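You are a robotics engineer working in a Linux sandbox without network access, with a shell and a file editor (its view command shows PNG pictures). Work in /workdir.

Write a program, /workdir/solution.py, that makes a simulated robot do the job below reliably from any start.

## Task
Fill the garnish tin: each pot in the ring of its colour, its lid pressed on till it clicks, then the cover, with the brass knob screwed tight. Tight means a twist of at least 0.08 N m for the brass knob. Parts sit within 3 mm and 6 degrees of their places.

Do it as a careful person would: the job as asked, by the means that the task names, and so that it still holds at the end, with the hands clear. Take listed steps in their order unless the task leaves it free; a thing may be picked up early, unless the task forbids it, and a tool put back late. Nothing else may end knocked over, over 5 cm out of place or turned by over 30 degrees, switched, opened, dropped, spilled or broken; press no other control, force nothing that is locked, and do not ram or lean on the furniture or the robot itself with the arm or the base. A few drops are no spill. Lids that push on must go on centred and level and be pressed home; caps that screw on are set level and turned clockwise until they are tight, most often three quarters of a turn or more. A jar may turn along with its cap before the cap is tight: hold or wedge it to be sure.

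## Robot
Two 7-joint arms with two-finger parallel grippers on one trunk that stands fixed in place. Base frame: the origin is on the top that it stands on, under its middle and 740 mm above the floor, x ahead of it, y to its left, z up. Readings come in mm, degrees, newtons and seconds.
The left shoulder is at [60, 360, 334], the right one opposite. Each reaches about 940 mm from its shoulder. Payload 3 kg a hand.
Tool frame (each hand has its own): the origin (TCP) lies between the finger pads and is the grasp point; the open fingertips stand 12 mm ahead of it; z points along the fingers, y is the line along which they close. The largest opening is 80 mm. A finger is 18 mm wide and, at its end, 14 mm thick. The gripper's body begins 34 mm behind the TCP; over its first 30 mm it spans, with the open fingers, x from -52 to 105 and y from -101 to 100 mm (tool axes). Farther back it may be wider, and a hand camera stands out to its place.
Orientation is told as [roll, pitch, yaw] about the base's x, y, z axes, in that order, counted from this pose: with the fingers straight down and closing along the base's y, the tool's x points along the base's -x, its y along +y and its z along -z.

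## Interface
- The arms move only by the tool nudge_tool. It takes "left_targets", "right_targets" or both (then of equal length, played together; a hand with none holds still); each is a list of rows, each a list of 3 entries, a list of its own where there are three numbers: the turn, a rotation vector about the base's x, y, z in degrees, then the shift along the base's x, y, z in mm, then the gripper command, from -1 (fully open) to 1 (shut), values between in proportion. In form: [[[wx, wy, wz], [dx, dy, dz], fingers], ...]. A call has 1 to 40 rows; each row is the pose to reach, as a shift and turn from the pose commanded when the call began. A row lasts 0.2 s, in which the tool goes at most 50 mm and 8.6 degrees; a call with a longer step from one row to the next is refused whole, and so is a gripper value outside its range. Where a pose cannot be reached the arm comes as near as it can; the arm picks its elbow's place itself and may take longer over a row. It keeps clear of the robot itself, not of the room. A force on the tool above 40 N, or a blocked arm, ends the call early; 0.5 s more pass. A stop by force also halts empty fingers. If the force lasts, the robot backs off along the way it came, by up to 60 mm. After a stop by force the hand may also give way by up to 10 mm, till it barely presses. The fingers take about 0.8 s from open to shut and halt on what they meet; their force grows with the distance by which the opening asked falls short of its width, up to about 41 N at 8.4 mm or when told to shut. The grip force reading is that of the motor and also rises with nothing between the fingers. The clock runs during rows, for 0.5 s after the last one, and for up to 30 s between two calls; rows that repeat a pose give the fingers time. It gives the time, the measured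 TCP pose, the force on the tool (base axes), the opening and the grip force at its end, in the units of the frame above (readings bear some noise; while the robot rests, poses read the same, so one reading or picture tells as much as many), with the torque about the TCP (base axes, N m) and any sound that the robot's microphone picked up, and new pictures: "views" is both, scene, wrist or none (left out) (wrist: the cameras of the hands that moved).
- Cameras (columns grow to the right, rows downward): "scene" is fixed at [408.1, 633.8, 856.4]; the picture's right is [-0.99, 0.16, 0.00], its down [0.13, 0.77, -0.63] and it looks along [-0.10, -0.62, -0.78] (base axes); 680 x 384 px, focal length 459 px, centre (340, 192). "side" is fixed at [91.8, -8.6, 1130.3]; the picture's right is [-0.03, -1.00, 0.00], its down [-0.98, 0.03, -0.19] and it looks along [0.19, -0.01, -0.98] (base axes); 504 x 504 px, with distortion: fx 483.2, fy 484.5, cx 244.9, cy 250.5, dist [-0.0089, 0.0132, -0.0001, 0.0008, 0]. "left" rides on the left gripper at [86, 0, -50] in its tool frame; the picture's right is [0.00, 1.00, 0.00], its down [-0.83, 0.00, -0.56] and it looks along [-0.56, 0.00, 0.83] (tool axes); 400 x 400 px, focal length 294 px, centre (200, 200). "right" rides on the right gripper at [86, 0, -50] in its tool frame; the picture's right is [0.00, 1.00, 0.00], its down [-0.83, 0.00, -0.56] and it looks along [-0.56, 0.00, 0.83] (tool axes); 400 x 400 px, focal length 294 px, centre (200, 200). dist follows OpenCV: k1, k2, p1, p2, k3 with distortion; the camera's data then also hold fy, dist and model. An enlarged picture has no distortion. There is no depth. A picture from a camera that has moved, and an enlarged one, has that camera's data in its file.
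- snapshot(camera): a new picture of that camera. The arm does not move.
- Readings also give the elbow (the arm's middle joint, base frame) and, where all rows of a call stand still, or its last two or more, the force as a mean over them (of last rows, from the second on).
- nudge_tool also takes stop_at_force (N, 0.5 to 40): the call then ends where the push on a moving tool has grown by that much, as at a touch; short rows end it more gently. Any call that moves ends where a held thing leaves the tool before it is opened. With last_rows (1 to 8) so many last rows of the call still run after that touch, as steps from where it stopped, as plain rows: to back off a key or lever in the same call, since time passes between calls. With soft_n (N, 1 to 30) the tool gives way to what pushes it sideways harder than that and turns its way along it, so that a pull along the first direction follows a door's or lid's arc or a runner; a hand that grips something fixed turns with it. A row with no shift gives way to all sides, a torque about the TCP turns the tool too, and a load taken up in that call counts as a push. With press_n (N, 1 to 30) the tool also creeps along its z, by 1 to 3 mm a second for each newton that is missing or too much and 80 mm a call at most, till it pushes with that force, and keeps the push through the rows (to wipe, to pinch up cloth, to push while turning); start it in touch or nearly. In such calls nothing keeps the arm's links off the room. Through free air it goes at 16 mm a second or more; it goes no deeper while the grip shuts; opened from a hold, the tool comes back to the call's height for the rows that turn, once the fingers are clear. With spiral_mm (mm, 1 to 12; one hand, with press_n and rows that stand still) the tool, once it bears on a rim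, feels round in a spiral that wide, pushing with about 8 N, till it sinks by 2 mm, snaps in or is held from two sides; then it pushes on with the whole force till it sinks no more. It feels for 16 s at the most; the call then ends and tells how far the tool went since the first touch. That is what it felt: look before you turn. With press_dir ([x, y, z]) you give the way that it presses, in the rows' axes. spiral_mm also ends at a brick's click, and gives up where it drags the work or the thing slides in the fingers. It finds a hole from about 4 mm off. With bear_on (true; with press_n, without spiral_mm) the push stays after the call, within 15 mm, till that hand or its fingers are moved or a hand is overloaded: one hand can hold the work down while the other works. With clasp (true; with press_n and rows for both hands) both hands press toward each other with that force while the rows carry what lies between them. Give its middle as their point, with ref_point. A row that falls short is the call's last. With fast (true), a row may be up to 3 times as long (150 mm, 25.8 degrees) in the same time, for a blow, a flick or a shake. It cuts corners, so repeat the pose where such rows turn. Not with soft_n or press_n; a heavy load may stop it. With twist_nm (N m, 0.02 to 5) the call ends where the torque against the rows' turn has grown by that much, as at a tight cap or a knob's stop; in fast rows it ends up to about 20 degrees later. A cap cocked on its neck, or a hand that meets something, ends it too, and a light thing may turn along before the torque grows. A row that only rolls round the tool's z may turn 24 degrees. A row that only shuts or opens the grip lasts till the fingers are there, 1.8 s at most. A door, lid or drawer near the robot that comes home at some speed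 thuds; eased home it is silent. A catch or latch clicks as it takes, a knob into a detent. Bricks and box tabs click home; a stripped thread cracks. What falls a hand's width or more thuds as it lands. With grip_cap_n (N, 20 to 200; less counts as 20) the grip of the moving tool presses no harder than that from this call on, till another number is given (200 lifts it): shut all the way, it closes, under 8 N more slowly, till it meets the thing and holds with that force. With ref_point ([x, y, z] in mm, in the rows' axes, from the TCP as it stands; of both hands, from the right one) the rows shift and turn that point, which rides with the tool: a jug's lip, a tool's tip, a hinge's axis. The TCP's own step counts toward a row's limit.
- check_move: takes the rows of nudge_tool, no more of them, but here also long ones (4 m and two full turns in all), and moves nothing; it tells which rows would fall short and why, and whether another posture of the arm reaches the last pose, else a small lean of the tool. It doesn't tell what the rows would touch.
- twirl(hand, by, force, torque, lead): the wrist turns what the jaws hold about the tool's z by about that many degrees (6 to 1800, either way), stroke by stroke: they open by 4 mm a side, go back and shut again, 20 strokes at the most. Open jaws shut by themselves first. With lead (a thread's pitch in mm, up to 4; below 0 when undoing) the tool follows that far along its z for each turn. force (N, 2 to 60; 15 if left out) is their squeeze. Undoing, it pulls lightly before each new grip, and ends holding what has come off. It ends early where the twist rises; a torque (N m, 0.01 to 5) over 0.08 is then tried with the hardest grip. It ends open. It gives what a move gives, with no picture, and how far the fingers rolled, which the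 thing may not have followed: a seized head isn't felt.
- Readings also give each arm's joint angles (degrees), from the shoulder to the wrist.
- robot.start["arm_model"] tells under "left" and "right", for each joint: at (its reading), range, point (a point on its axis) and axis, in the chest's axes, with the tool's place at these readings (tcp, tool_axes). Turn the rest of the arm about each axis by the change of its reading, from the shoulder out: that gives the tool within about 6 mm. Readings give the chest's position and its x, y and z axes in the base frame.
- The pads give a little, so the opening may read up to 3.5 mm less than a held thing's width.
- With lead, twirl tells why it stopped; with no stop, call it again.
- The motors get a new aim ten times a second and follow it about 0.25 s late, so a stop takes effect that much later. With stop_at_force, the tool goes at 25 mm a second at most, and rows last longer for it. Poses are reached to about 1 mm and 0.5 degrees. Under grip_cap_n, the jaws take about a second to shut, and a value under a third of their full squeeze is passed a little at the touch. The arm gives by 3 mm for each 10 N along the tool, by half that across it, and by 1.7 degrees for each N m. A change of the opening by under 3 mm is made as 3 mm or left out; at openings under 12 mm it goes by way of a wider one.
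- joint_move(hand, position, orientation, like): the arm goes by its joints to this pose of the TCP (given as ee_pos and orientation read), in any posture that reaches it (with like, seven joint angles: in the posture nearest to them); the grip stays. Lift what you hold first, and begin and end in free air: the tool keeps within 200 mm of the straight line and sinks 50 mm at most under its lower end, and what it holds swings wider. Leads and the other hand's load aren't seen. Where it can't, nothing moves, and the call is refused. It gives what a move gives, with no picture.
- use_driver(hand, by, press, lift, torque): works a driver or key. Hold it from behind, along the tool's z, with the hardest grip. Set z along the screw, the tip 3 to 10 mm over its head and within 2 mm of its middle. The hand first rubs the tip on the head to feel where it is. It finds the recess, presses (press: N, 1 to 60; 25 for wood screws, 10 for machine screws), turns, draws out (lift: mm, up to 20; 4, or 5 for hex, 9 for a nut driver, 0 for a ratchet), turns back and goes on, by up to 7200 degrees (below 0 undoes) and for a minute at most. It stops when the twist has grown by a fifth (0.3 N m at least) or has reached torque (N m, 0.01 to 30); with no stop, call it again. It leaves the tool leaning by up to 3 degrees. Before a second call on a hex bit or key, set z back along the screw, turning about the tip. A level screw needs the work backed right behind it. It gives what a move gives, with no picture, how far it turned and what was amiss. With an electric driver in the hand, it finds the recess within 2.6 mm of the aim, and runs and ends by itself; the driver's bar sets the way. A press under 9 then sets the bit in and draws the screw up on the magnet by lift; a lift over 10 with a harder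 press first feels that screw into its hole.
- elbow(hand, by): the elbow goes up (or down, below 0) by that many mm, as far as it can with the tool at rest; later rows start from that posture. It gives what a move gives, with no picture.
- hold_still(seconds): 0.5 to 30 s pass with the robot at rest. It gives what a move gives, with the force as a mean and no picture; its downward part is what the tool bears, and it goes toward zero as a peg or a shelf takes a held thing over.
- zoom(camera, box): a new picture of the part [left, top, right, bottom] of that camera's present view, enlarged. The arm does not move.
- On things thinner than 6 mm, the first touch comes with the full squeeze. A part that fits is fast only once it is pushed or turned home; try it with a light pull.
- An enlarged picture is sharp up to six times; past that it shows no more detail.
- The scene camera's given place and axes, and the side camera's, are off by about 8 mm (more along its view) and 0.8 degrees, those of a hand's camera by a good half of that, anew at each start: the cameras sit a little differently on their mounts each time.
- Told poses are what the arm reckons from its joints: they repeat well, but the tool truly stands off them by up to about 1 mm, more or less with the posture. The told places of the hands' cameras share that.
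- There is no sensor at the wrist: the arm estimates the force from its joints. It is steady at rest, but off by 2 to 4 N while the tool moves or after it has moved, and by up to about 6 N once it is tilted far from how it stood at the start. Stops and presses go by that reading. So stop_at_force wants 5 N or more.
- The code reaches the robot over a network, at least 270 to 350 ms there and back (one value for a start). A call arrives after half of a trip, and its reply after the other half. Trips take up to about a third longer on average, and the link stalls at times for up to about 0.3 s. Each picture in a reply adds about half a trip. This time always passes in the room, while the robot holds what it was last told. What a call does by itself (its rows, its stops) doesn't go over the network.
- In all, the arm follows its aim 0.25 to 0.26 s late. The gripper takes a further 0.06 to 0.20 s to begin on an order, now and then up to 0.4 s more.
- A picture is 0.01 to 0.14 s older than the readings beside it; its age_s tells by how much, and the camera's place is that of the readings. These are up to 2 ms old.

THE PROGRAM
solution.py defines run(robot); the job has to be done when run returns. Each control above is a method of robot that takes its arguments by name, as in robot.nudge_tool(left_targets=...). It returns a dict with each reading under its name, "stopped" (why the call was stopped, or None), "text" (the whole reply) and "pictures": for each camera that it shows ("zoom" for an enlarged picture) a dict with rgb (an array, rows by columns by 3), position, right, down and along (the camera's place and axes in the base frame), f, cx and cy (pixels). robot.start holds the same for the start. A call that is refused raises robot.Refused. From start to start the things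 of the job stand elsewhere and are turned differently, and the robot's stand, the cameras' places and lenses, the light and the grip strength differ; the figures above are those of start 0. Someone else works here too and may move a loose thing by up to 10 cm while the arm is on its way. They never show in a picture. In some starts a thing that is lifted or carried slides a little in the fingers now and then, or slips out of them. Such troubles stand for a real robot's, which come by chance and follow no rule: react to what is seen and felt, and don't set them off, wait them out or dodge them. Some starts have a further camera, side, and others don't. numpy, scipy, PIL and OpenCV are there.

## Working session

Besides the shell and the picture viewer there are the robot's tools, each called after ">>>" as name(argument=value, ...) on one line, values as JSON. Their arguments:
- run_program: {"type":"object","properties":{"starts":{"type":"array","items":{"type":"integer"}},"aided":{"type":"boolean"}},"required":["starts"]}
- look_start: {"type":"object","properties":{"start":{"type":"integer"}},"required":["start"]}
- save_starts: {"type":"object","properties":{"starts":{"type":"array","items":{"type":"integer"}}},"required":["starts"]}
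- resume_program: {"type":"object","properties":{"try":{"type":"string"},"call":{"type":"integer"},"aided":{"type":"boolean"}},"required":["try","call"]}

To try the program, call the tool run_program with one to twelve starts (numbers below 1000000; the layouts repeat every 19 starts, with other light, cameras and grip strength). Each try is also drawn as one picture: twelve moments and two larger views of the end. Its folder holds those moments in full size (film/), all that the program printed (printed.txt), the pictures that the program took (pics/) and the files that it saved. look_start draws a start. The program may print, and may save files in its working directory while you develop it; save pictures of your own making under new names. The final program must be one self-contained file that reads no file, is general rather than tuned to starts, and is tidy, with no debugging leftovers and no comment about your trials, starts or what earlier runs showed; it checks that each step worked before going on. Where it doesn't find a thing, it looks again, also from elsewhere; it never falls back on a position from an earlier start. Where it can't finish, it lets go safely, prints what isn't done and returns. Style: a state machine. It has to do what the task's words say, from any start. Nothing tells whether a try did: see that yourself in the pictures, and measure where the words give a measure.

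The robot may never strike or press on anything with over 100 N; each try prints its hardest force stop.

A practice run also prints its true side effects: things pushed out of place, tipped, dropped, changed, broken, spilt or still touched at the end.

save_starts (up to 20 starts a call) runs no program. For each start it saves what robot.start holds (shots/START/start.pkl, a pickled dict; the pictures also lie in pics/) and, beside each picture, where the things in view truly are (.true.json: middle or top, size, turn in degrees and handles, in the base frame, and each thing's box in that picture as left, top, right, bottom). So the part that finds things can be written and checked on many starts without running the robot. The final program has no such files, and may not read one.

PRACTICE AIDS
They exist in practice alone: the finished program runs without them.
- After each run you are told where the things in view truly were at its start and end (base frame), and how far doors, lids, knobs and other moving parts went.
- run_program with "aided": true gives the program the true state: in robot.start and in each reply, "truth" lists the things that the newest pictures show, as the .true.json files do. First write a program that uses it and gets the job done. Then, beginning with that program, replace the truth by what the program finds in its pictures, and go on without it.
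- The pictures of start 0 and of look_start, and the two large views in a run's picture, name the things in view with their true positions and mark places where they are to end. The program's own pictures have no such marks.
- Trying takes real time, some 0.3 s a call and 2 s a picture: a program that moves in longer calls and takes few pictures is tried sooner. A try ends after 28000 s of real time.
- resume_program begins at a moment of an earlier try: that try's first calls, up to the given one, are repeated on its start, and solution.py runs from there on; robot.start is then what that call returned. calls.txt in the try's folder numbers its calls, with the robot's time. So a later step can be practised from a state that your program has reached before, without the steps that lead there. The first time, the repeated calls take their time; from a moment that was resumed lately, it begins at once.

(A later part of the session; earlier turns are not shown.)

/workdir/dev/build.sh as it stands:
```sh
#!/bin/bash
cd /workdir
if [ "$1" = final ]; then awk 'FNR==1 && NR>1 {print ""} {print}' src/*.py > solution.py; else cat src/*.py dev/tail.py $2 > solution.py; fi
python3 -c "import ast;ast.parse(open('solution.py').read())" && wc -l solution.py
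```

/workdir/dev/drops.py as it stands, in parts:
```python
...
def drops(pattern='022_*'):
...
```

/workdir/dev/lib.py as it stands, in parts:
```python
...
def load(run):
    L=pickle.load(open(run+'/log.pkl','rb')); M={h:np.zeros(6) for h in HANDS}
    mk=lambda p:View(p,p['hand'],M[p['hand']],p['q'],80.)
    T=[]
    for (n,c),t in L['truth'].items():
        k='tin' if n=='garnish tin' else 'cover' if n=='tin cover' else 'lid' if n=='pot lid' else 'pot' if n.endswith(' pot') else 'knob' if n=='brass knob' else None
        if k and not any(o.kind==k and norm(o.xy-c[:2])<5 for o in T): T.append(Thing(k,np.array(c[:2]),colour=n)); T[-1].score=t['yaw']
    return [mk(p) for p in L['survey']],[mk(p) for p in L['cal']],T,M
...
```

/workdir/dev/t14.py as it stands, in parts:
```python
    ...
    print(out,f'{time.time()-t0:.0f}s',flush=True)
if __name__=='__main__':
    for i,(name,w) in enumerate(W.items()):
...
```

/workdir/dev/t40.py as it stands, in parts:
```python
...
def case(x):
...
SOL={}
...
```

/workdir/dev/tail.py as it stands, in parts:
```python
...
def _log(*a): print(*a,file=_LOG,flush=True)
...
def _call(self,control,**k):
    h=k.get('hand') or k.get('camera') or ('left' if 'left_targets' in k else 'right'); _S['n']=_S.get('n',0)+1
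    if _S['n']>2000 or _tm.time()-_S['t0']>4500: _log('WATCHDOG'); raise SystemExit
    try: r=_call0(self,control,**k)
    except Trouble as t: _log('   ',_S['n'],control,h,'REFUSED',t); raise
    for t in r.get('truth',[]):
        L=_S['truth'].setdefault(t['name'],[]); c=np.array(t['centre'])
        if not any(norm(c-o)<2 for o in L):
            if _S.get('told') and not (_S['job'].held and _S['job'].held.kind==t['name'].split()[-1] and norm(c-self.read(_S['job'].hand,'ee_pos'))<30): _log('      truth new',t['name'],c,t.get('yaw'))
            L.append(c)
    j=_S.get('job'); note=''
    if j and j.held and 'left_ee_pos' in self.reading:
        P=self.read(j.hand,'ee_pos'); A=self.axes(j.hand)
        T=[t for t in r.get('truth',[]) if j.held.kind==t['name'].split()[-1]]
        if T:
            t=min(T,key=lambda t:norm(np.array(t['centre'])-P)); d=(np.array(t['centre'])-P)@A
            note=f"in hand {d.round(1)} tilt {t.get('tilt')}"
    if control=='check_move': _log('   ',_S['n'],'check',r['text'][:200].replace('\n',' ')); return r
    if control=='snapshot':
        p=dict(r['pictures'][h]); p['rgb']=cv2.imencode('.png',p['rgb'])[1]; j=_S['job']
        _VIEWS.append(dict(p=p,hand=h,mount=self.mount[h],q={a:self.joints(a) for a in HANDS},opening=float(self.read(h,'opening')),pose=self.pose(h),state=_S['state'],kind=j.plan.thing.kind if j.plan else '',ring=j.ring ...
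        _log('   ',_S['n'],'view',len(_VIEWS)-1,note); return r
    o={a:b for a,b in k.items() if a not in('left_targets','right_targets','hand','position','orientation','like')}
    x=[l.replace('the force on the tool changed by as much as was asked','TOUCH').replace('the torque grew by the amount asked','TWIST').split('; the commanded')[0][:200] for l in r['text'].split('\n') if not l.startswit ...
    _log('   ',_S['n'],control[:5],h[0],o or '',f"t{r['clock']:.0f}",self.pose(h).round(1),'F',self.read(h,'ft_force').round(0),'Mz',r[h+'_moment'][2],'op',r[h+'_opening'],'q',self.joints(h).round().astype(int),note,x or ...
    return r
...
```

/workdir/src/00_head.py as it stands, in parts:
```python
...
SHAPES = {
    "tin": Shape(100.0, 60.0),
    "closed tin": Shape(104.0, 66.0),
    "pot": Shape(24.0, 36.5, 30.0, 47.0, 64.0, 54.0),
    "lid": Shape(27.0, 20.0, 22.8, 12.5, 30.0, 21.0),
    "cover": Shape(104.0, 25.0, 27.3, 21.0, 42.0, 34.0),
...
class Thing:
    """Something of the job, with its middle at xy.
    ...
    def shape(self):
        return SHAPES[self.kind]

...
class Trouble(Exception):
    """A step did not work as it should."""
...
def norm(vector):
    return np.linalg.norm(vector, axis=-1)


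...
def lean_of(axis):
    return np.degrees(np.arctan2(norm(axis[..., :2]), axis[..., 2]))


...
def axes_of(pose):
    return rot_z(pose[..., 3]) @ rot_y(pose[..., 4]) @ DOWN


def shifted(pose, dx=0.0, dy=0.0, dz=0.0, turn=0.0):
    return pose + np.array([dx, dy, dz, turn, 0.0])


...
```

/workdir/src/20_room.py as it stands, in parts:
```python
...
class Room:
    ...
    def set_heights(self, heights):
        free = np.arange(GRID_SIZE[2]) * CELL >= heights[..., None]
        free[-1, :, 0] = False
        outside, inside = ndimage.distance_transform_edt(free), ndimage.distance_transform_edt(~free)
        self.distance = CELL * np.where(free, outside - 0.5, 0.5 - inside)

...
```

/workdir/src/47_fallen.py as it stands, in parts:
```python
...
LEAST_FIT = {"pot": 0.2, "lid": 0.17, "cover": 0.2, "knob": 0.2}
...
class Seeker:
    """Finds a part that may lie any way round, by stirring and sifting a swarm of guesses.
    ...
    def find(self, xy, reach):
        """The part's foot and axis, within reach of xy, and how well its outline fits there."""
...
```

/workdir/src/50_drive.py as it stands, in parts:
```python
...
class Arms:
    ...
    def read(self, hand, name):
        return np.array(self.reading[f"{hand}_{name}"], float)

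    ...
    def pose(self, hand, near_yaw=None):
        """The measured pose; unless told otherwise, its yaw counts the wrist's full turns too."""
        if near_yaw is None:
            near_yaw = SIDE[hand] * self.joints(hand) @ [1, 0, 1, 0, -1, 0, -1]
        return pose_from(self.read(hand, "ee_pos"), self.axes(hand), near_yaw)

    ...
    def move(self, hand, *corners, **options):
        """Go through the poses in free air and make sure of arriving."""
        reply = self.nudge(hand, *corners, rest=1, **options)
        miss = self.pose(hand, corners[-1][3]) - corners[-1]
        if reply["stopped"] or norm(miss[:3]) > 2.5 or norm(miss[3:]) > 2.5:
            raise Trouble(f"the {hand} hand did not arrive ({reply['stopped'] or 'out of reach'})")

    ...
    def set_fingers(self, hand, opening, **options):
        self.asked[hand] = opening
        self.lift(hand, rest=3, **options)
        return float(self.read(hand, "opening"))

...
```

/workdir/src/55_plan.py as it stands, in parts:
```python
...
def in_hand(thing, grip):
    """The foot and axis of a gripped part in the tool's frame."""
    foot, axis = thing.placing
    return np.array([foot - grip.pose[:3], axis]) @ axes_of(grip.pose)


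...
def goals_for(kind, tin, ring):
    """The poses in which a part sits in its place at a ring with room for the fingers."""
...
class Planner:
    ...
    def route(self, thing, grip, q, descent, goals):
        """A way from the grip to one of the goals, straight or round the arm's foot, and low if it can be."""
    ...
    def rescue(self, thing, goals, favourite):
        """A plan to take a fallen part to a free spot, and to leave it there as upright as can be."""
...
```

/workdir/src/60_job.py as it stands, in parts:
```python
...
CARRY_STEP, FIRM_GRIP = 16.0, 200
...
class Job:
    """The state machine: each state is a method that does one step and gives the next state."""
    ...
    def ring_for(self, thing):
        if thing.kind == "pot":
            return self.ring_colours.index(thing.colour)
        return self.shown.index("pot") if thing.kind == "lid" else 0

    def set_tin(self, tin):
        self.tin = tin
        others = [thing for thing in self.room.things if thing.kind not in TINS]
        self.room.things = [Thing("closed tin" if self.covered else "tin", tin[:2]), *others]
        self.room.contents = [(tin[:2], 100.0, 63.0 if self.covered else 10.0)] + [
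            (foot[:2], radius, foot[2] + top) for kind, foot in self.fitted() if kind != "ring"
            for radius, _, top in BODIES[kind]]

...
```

View /workdir/runs/023_start76/film.png

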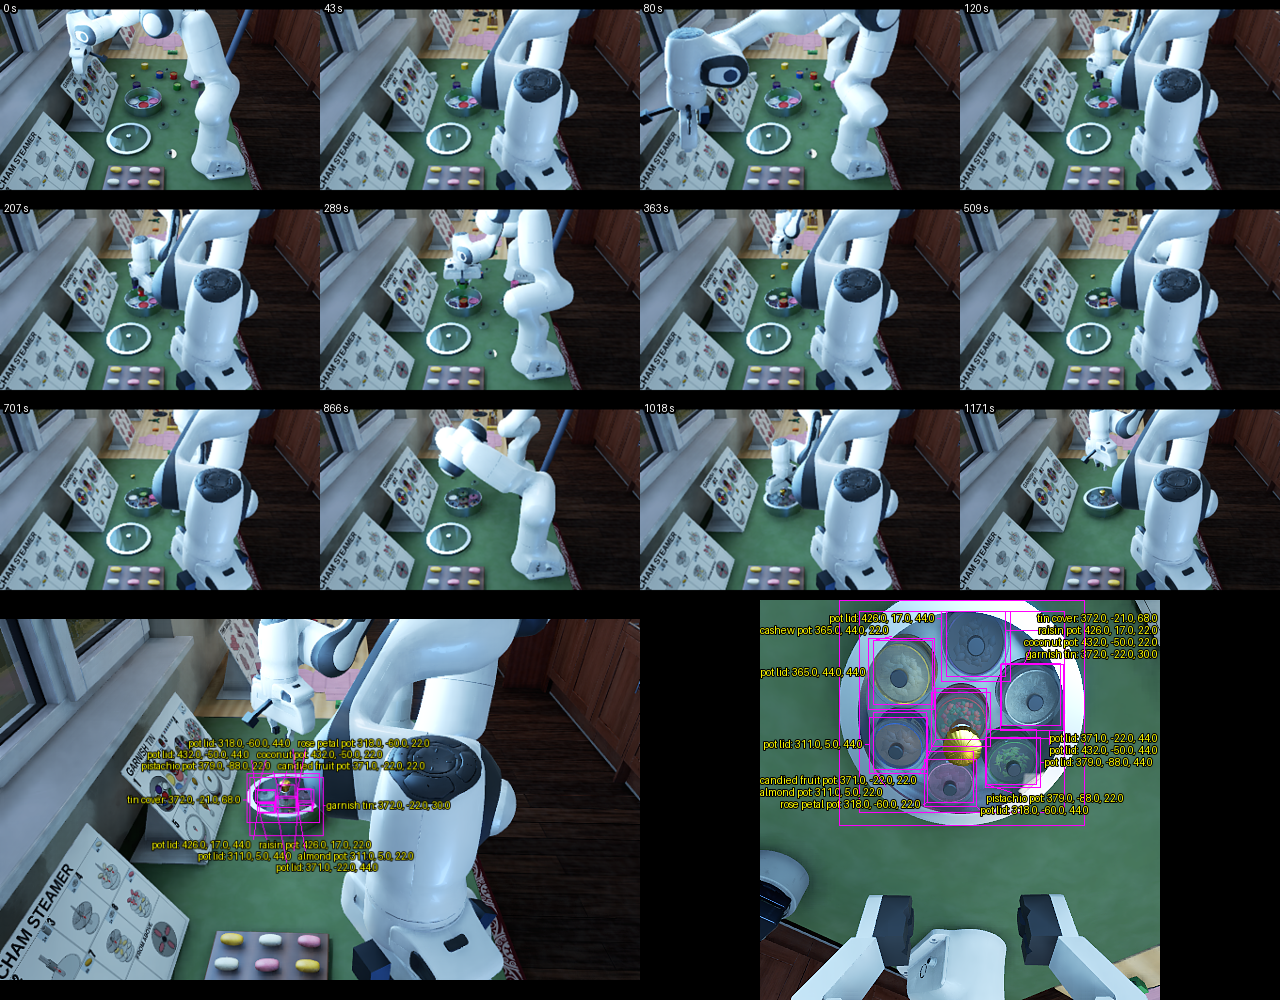

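```bash
cd /workdir; grep -n -A45 "TROUBLE" runs/023_start59/log.txt | cut -c1-190 | head -70; tail -22 runs/023_start76/log.txt | cut -c1-220; for s in 58 59 60 76; do tail -1 runs/023_start$s/log.txt; done
```

```text
622:TROUBLE the lid does not stand where it was
623-RECOVER [943s]
624-SEARCH [943s]
625-    371 nudge l  t837 [ 190.5 -121.4  149.4   -0.1    0. ] F [ 0. -0. -2.] Mz 0.0 op 29.9 q [ 74   9   0 138   0  33  75]  
626-    372 nudge l  t839 [ 190.5 -121.5  149.2   -0.1    0. ] F [ 0. -0. -2.] Mz 0.0 op 79.9 q [ 74   9   0 138   0  33  75]  
627-    373 joint l  t844 [ 205.2 -121.3  200.3 -179.8    0.1] F [ 2.  1. -2.] Mz -0.24 op 79.9 q [  76    3   -3  136    0   40 -107]  
628-    374 view 82 
629-    375 joint l  t847 [ 233.1 -152.8  241.9 -225.3    0.3] F [ 2.  1. -0.] Mz -0.2 op 79.9 q [  39    7   34  126   -7   50 -149]  
630-    376 joint l  t849 [ 190.6 -135.8  199.7 -270.2    0.1] F [-0.  1. -0.] Mz -0.13 op 79.9 q [   1   19   74  133  -26   45 -177]  
631-    377 view 83 
632-    378 joint l  t856 [ 175.4 -121.1  199.6    0.    -0.1] F [ 0. -0. -1.] Mz -0.11 op 79.9 q [ 43   3  33 137  -3  40  78]  
633-    379 view 84 
634-    380 joint l  t860 [ 190.6 -105.7  199.8  -89.9   -0.2] F [ 1. -2.  1.] Mz -0.01 op 79.9 q [ 40   1  34 140  -1  40 -15]  
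635-    381 view 85 
636-      seeker lid 4 views at [ 190. -121.] 140.0 -> foot [197.8 -44.3  -1.1] axis [-0.01  0.05  1.  ] lean 3 fit 0.30 4s
637-    382 nudge l  t866 [ 190.5 -105.8  199.9  -89.8   -0.2] F [ 1. -2.  1.] Mz -0.01 op 79.9 q [ 40   1  34 140  -1  40 -15]  
638-    383 joint l  t871 [ 203.6  -88.5  123.9 -261.9    0.2] F [ 3. -1.  3.] Mz 0.01 op 79.9 q [  33   12   37  143  -15   28 -179]  
639-    384 view 86 
640-    385 joint l  t876 [191.6   0.5 123.5 -82.    0.1] F [ 3.  0. -2.] Mz 0.01 op 79.9 q [ 70  -2   0 160   0  23 -12]  
641-    386 view 87 
642-      seeker lid 6 views at [198. -44.] 15.0 -> foot [197.5 -44.3  -1.6] axis [-0.    0.03  1.  ] lean 2 fit 0.30 5s
643-CHOOSE [976s]
644-  plan  lid left grip [198. -44.  23.   0.   0.] hover [198. -44.] to [ 341. -268.   57.    9.    0.]  ring 4
645-APPROACH [976s]
646-    387 nudge l  t885 [191.6   0.4 123.5 -82.1   0.1] F [ 3.  0. -2.] Mz 0.0 op 29.9 q [ 70  -2   0 159   0  23 -12]  
647-    388 joint l  t888 [197.4 -43.7 109.7   0.1  -0.1] F [2. 1. 1.] Mz -0.02 op 29.9 q [ 70   6   1 152   0  22  72]  
648-    389 view 88 
649-      locate lid [197.53 -43.98] 0.0 14.0 -> [196.8  -43.67] 0.49
650-    390 check every row is in reach
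651-GRASP [982s]
652-    391 nudge l  t890 [197.4 -43.8  46.3  -0.    0. ] F [1. 1. 1.] Mz 0.04 op 29.9 q [ 70  18   1 150  -1  13  72]  
653-    392 view 89 
654-      locate lid [196.8  -43.67] 0.0 8.0 -> [196.88 -43.36] 0.46
655-    393 nudge l  t892 [196.3 -44.   46.2   0.    0. ] F [ 2. -0.  1.] Mz -0.06 op 29.9 q [ 70  18   1 150  -1  13  72]  
656-    394 nudge l {'stop_at_force': 8} t894 [196.8 -42.6  22.7   0.    0. ] F [-1.  0.  3.] Mz -0.01 op 29.9 q [ 70  22   1 149  -2   9  72]  
657-    395 nudge l {'grip_cap_n': 200} t896 [196.8 -42.5  22.8   0.    0. ] F [-1.  0.  3.] Mz -0.01 op 12.6 q [ 70  22   1 149  -2   9  72]  
658-CARRY [987s]
659-    396 nudge l  t899 [ 256.1 -135.    96.1    3.3   -0.2] F [ 1.  2. -2.] Mz -0.05 op 12.6 q [ 68  20   0 131   0  28  72]  
660-    397 nudge l  t903 [ 340.8 -269.2  109.4    8.8    0.1] F [0. 1. 0.] Mz 0.01 op 12.6 q [66 40  0 94  1 46 74]  
661-AIM [992s]
662-    398 view 90 
663-      locate tin [ 392.23 -227.  ] 0.0 12.0 -> [ 392.65 -226.96] 0.47
664-      locate_tin [ 392.23 -227.     38.78] 12.0 -> [ 392.65 -226.96   38.78] 0.47
665-      locate pot [ 341.2 -268.3] 4.0 2.0 -> [ 341.26 -268.67] 0.24
666-    399 nudge l  t904 [ 341.5 -268.2  109.7    8.8    0.1] F [ 0.  1. -0.] Mz 0.07 op 12.6 q [66 40  0 94  1 46 74]  
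667-PRESS_ON [994s]
    537 nudge r  t1130 [372.6 -21.9  94.9 -39.5   0.1] F [2. 4. 6.] Mz -0.07 op 28.3 q [ 52  12  -4 145   2  22  85]  
    538 nudge r  t1132 [372.2 -22.3  94.9 -39.5   0.1] F [1. 1. 1.] Mz -0.02 op 39.5 q [ 52  12  -4 145   2  22  85]  
    539 nudge r  t1136 [371.8 -21.5  93.8 231.3   0.1] F [2. 2. 1.] Mz -0.06 op 39.5 q [   3   17   40  144  -27   25 -165]  
    540 nudge r  t1137 [371.5 -22.8  94.5 229.9   0.1] F [0. 2. 0.] Mz -0.18 op 39.5 q [   3   17   40  144  -26   25 -164]  
    541 nudge r {'grip_cap_n': 200} t1139 [371.4 -22.7  94.4 229.9   0.1] F [0. 2. 1.] Mz -0.17 op 29.0 q [   3   17   40  144  -26   25 -164]  
    542 nudge r {'press_n': 12} t1140 [371.6 -22.6  94.4 229.9   0.1] F [-3. -1. 13.] Mz -0.16 op 29.0 q [   3   17   40  144  -26   25 -164]  
    543 nudge r {'press_n': 12, 'twist_nm': 0.3} t1153 [372.2 -22.4  93.7 -39.   -0.4] F [1. 1. 1.] Mz 0.03 op 29.0 q [ 52  13  -4 145   2  23  85]  ['stopped in row 37 (right hand): TWIST']
    544 nudge r  t1155 [372.2 -22.4  93.7 -39.   -0.4] F [ 2.  2. -1.] Mz 0.02 op 39.2 q [ 52  13  -4 145   2  23  85]  
    545 nudge r  t1158 [372.2 -21.9  94.  231.   -0.1] F [ 3.  3. -1.] Mz -0.08 op 39.2 q [   3   17   40  144  -26   25 -165]  
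    546 nudge r  t1160 [371.9 -22.2  93.1 230.3   0.2] F [ 1.  2. -0.] Mz -0.15 op 39.2 q [   4   17   40  144  -27   25 -163]  
    547 nudge r {'grip_cap_n': 200} t1162 [371.8 -22.1  93.  230.3   0.2] F [1. 2. 0.] Mz -0.11 op 29.0 q [   4   17   40  144  -27   25 -163]  
    548 nudge r {'press_n': 12} t1164 [371.9 -22.   93.  230.3   0.3] F [-2. -1. 12.] Mz -0.09 op 29.0 q [   4   17   40  144  -28   25 -163]  
    549 nudge r {'press_n': 12, 'twist_nm': 0.3} t1165 [372.3 -21.7  92.9 225.7   0.2] F [ 1.  2. -1.] Mz -0.01 op 29.0 q [   4   17   39  144  -27   25 -159]  ['stopped in row 3 (right hand): TWIST']
    550 nudge r  t1167 [372.3 -21.5  92.8 225.4   0.2] F [ 0.  3. -2.] Mz -0.04 op 39.2 q [   4   17   39  144  -27   25 -159]  
CHECK_KNOB [1211s]
    551 nudge r  t1168 [372.2 -21.8 135.2 225.4   0.2] F [2. 4. 0.] Mz -0.13 op 39.2 q [  -2    9   48  145  -14   29 -168]  
    552 view 101 
      locate cover [371.78 -21.45] 50.0 12.0 -> [371.77 -21.6 ] 0.41
      locate knob [371.77 -21.6 ] 76.0 8.0 -> [372.17 -21.19] 0.41
FINISH [1212s]
    553 nudge r  t1171 [371.8 -21.2 250.5 225.4   0.2] F [1. 3. 0.] Mz -0.18 op 39.2 q [  -1  -13   49  141   13   48 -188]  
END 1213
END 1288
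END 1459
END 1298
END 1213
```

```bash
cd /workdir; export OMP_NUM_THREADS=1; cat > dev/t43.py <<'E'
exec(open('/workdir/dev/t40.py').read().split("if __name__")[0].replace('SOL={}','')); SOL={}
out={}
for x in drops():
    vs,th,room=case(x); foot,axis,s=Seeker(vs,th,room).find(th.xy,140.); SOL[x['name']]=(foot,axis); t=x['t']
    c=foot+axis*{'pot':18,'lid':10,'cover':18,'knob':13}[th.kind]; e=norm(c-t['centre']) if t else -1
    if e<4 and s>LEAST_FIT[th.kind]:
        w=pickle.load(open(glob.glob(x['run']+'/world*')[0],'rb'))
        out[x['name']]=dict(kind=th.kind,colour=th.colour,foot=foot,axis=axis,things=x['things'],shown=x['shown'],tin=x['tin'],rings=x['rings'],covered=x['covered'],H=w[3],bare=w[4])
pickle.dump(out,open('/workdir/dev/fallen.pkl','wb')); print(len(out))
E
timeout 570 python3 dev/t43.py
cat > dev/t44.py <<'E'
exec(open('/workdir/dev/t14.py').read().split("def sim")[0])
F=pickle.load(open('/workdir/dev/fallen.pkl','rb'))
def mk(x):
    class R: start={}
    J=Job(R); J.room.things=[Thing(*t) for t in x['things']]; J.shown=list(x['shown']); J.covered=x['covered']; J.ring_colours=x['rings']; J.set_tin(x['tin']); J.room.set_heights(x['H']); J.room.bare=x['bare']
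    th=Thing(x['kind'],x['foot'][:2]+x['axis'][:2]*SHAPES[x['kind']].height/2,x['colour'],(x['foot'],x['axis'])); J.room.things.append(th); return J,th
if __name__=='__main__':
  for i,(n,x) in enumerate(F.items()):
    if not(n in sys.argv[1:] or sys.argv[1]==f'half{i%2}'): continue
    J,th=mk(x); r=norm(th.xy-x['tin'][:2]); lean=lean_of(x['axis'])
    head=f"{n:5}{th.kind:6} r{r:4.0f} z{x['foot'][2]:3.0f} lean{lean:4.0f}"
    if lean<7 and x['foot'][2]<5 and r>100: continue
    t0=time.time(); p=J.planner.rescue(th,goals_for(th.kind,J.tin,J.ring_for(th) if th.kind=='pot' else 0),'right')
    if p is None: print(head,'NO PLAN',f'{time.time()-t0:.0f}s',flush=True); continue
    a=axes_of(p.route[-1])@in_hand(th,p.grip)[1]
    print(head,p.grip.hand,'grip',p.grip.pose.round(),'open',round(p.grip.opening),'end',p.route[-1].round(),'lean',round(lean_of(a)),'slack',J.planner.slack[0],f'{time.time()-t0:.0f}s',flush=True)
E
```

```text
Traceback (most recent call last):
  File "/workdir/dev/t43.py", line 1, in <module>
    exec(open('/workdir/dev/t40.py').read().split("if __name__")[0].replace('SOL={}','')); SOL={}
    ~~~~^^^^^^^^^^^^^^^^^^^^^^^^^^^^^^^^^^^^^^^^^^^^^^^^^^^^^^^^^^^^^^^^^^^^^^^^^^^^^^^^^
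  File "<string>", line 1
    exec(open('/workdir/dev/drops.py').read().split("
                                                    ^
SyntaxError: unterminated string literal (detected at line 1)
```

```bash
cd /workdir; export OMP_NUM_THREADS=1; (timeout 560 python3 dev/t44.py half0 > /tmp/h0.txt 2>&1 &) ; timeout 560 python3 dev/t44.py half1 > /tmp/h1.txt 2>&1; sleep 20; sort -k2,2 /tmp/h0.txt /tmp/h1.txt
```

```text
                  ~~~~^^^^^^^^^^^^^^^^^^^^^^^^^^^^^^^^
                  ~~~~^^^^^^^^^^^^^^^^^^^^^^^^^^^^^^^^
    F=pickle.load(open('/workdir/dev/fallen.pkl','rb'))
    F=pickle.load(open('/workdir/dev/fallen.pkl','rb'))
  File "/workdir/dev/t44.py", line 2, in <module>
  File "/workdir/dev/t44.py", line 2, in <module>
Traceback (most recent call last):
Traceback (most recent call last):
FileNotFoundError: [Errno 2] No such file or directory: '/workdir/dev/fallen.pkl'
FileNotFoundError: [Errno 2] No such file or directory: '/workdir/dev/fallen.pkl'
```

```bash
cd /workdir; export OMP_NUM_THREADS=1; sed -i '1s/.*/exec(open("\/workdir\/dev\/t40.py").read().split("\\nif __name__")[0])/' dev/t43.py; timeout 570 python3 dev/t43.py
```

```text
43
```

```bash
cd /workdir; export OMP_NUM_THREADS=1; (timeout 560 python3 dev/t44.py half0 > /tmp/h0.txt 2>&1 &) ; timeout 560 python3 dev/t44.py half1 > /tmp/h1.txt 2>&1; sleep 15; sort -k2,2 /tmp/h0.txt /tmp/h1.txt; pgrep -f t44
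```

```text
5.4  cover  r 141 z 36 lean  21 left grip [ 346. -245.   63. -117.    0.] open 38 end [310. 110.  38. -90. -16.] lean 5 slack 0.0 0s
6.4  cover  r  65 z 55 lean   8 right grip [382.  -7.  83.  93.   0.] open 38 end [ 410. -310.   36.   45.    4.] lean 4 slack 0.0 1s
9.4  cover  r  37 z 57 lean   6 right grip [426. -46.  85. -33.   0.] open 38 end [280. 200.  36.  -0.  -2.] lean 4 slack 0.0 1s
3.8  knob   r 461 z 27 lean 175 right grip [ 524. -336.   19.  389.   34.] open 39 end [ 520. -340.   21.  405.  -24.] lean 117 slack 0.0 1s
4.7  knob   r 189 z 26 lean 179 left grip [ 309. -186.   18.  305.   44.] open 39 end [ 300. -190.   20.  270.  -18.] lean 118 slack 0.0 2s
6.5  knob   r 123 z 87 lean 163 right grip [343. -55.  80.  88.  34.] open 39 end [ 330. -130.   21.  135.  -26.] lean 103 slack 0.0 1s
1.5  lid    r 286 z 21 lean 150 left grip [ 171. -134.   20.  228.    0.] open 63 end [ 250. -110.   29.  315.   46.] lean 104 slack 0.0 1s
3.6  lid    r 410 z 22 lean 178 right grip [ 417. -317.   21.   22.   44.] open 63 end [ 410. -260.   28.  135.  -22.] lean 116 slack 0.0 1s
3.7  lid    r 287 z 31 lean  16 right grip [ 404. -190.   55.  119.    0.] open 26 end [ 400. -190.   26.  135.  -12.] lean 4 slack 0.0 1s
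5.0  lid    r  40 z 41 lean   0 right grip [ 369. -112.   64.   -5.    0.] open 26 end [250. -10.  22.   0.   0.] lean 0 slack 0.0 1s
5.1  lid    r  93 z 60 lean   1 right grip [ 316. -119.   84.  446.   12.] open 26 end [220. -30.  26. 450.   6.] lean 5 slack 0.0 1s
5.2  lid    r  70 z 37 lean  18 right grip [ 459. -166.   61.  101.    0.] open 26 end [ 410. -380.   26.   90.   16.] lean 5 slack 0.0 0s
5.3  lid    r  36 z 49 lean  22 right grip [ 378. -136.   72.   96.    0.] open 26 end [220. -30.  26. 135.  18.] lean 4 slack 0.0 0s
6.1  lid    r  74 z 50 lean  31 right grip [326.  23.  73.  29.   0.] open 26 end [220. -40.  27.  90. -26.] lean 5 slack 0.0 1s
8.6  lid    r 216 z 22 lean 179 right grip [ 262. -111.   21.   60.   44.] open 63 end [ 380. -210.   28.   90.  -20.] lean 117 slack 0.0 1s
9.0  lid    r  73 z 46 lean  30 right grip [385.  55.  66. 127.  34.] open 26 end [240. 120.  24. 135.   0.] lean 4 slack 0.0 0s
1.0  pot    r  61 z 27 lean  91 right grip [299. 120.  34. 345. -12.] open 45 end [ 400. -110.   31.  315.    0.] lean 91 slack 0.0 2s
1.1  pot    r  69 z 28 lean  90 right grip [409. 129.  34. 211.   0.] open 68 end [ 400. -110.   30.  180.    0.] lean 90 slack 6.0 3s
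1.2  pot    r 129 z 23 lean  88 left grip [475. 129.  27.  23.  12.] open 57 end [ 400. -110.   30.    0.    0.] lean 100 slack 6.0 3s
1.3  pot    r 386 z 25 lean  89 left grip [ 366. -296.   28.  314.  -24.] open 57 end [ 360. -160.   26.  315.   44.] lean 21 slack 0.0 2s
3.0  pot    r   1 z 39 lean 177 right grip [340.  85.  34. -17.   0.] open 57 end [290. -90.  33. -45.   0.] lean 177 slack 0.0 2s
3.1  pot    r  76 z 29 lean  81 right grip [313. 156.  35. 215.   0.] open 57 end [410. 220.  30. 225.   0.] lean 81 slack 0.0 2s
3.2  pot    r  62 z 11 lean   0 right grip [296.  41.  34.  41.   0.] open 57 end [290. -90.  22.  45.   0.] lean 0 slack 0.0 1s
3.3  pot    r 301 z 34 lean 179 right grip [ 413. -205.   18.  167.  -24.] open 58 end [290. -90.  31. 180.  40.] lean 117 slack 0.0 1s
3.4  pot    r 489 z 24 lean  89 right grip [ 556. -352.   27.  302.  -24.] open 57 end [ 490. -300.   26.  225.   44.] lean 21 slack 0.0 1s
4.0  pot    r  16 z 42 lean   2 right grip [ 402.  -40.   63. -160.    0.] open 57 end [ 390. -190.   21. -270.    0.] lean 2 slack 0.0 2s
4.2  pot    r  72 z 27 lean  79 left grip [346. -55.  34. -50. -12.] open 64 end [ 300. -180.   32.  -45.    0.] lean 73 slack 0.0 2s
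4.3  pot    r 354 z 35 lean 179 right grip [ 308. -367.   20.  183.  -24.] open 57 end [ 410. -400.   31.   90.   40.] lean 117 slack 0.0 8s
8.0  pot    r  71 z 45 lean 179 right grip [321.  83.  34.  80.   0.] open 57 end [270. 190.  26.  90.   0.] lean 179 slack 6.0 3s
8.1  pot    r  72 z 36 lean  96 right grip [333.  17.  37. 147.   0.] open 64 end [ 380. -200.   29.  135.    0.] lean 96 slack 0.0 2s
8.2  pot    r  73 z 46 lean  38 right grip [317.  50.  64.  79.   0.] open 57 end [230. 110.  23. 135.  32.] lean 6 slack 6.0 1s
8.3  pot    r 431 z 24 lean  90 right grip [ 609. -308.   28.  286.  -24.] open 57 end [ 540. -270.   26.  225.   44.] lean 22 slack 0.0 1s
8.4  pot    r 420 z 36 lean 179 right grip [ 407. -357.   20.  161.  -24.] open 58 end [ 410. -350.   31.   90.   38.] lean 117 slack 0.0 2s
10.2 lid    r 264 z 22 lean 178 right grip [259. 185.  21. 166.  34.] open 63 end [250. 150.  28. 135. -26.] lean 118 slack 0.0 1s
10.3 lid    r 315 z 18 lean  42 left grip [ 156. -203.   37.  214.    0.] open 26 end [ 380. -230.   27.  225.   36.] lean 6 slack 0.0 1s
10.0 pot    r  66 z 27 lean  90 left grip [ 351.  -67.   34. -151.    0.] open 65 end [ 390. -230.   31. -135.    0.] lean 90 slack 0.0 3s
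10.1 pot    r  49 z  9 lean   2 right grip [401. -82.  34.  51.   0.] open 57 end [ 400. -240.   25.   45.    0.] lean 2 slack 0.0 1s
```

```bash
cd /workdir; cat > dev/x5.py <<'E'
_carry0=Job.carry
def carry(self):
    if 'R' not in _S:
        _S['R']=R=np.random.default_rng(int(abs(self.tin*100).sum())); _S['seen']={}
        _S['when']={('pot',int(i)) for i in R.choice(7,2,replace=False)}|{('lid',int(R.integers(7)))}|{(['cover','knob','knob','lid'][int(R.integers(4))],0)}
        _log('DROPS',_S['when'])
    R=_S['R']; k=self.held.kind; key=(k,{'pot':7-self.shown.count('ring'),'lid':self.shown.count('lid')}.get(k,0)); A=self.arms; h=self.hand
    if self.plan.aside or key not in _S['when']: return _carry0(self)
    _S['when'].discard(key); way=self.plan.route[:-1]
    d=np.array([norm(p[:2]-self.tin[:2]) for p in way]); goal=R.uniform(40,135) if R.random()<.75 else R.uniform(135,300)
    i=max(int(np.argmax(d<=max(goal,d.min()))),1)
    A.move(h,*way[:i+1],step=CARRY_STEP)
    if k=='pot' and i==len(way)-1: A.move(h,shifted(way[i],*R.uniform(-18,18,2)))
    _log('INJECTED DROP',k,self.held.colour,A.pose(h).round(),'r',round(norm(A.pose(h)[:2]-self.tin[:2])))
    A.set_fingers(h,self.held.shape.opening); A.set_fingers(h,0.)
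    raise Trouble('INJECTED DROP')
Job.carry=carry
E
sed -i "s/_S\['t0'\]>4500/_S['t0']>3600/" dev/tail.py; dev/build.sh dev dev/x5.py
```

```text
2066 solution.py
```

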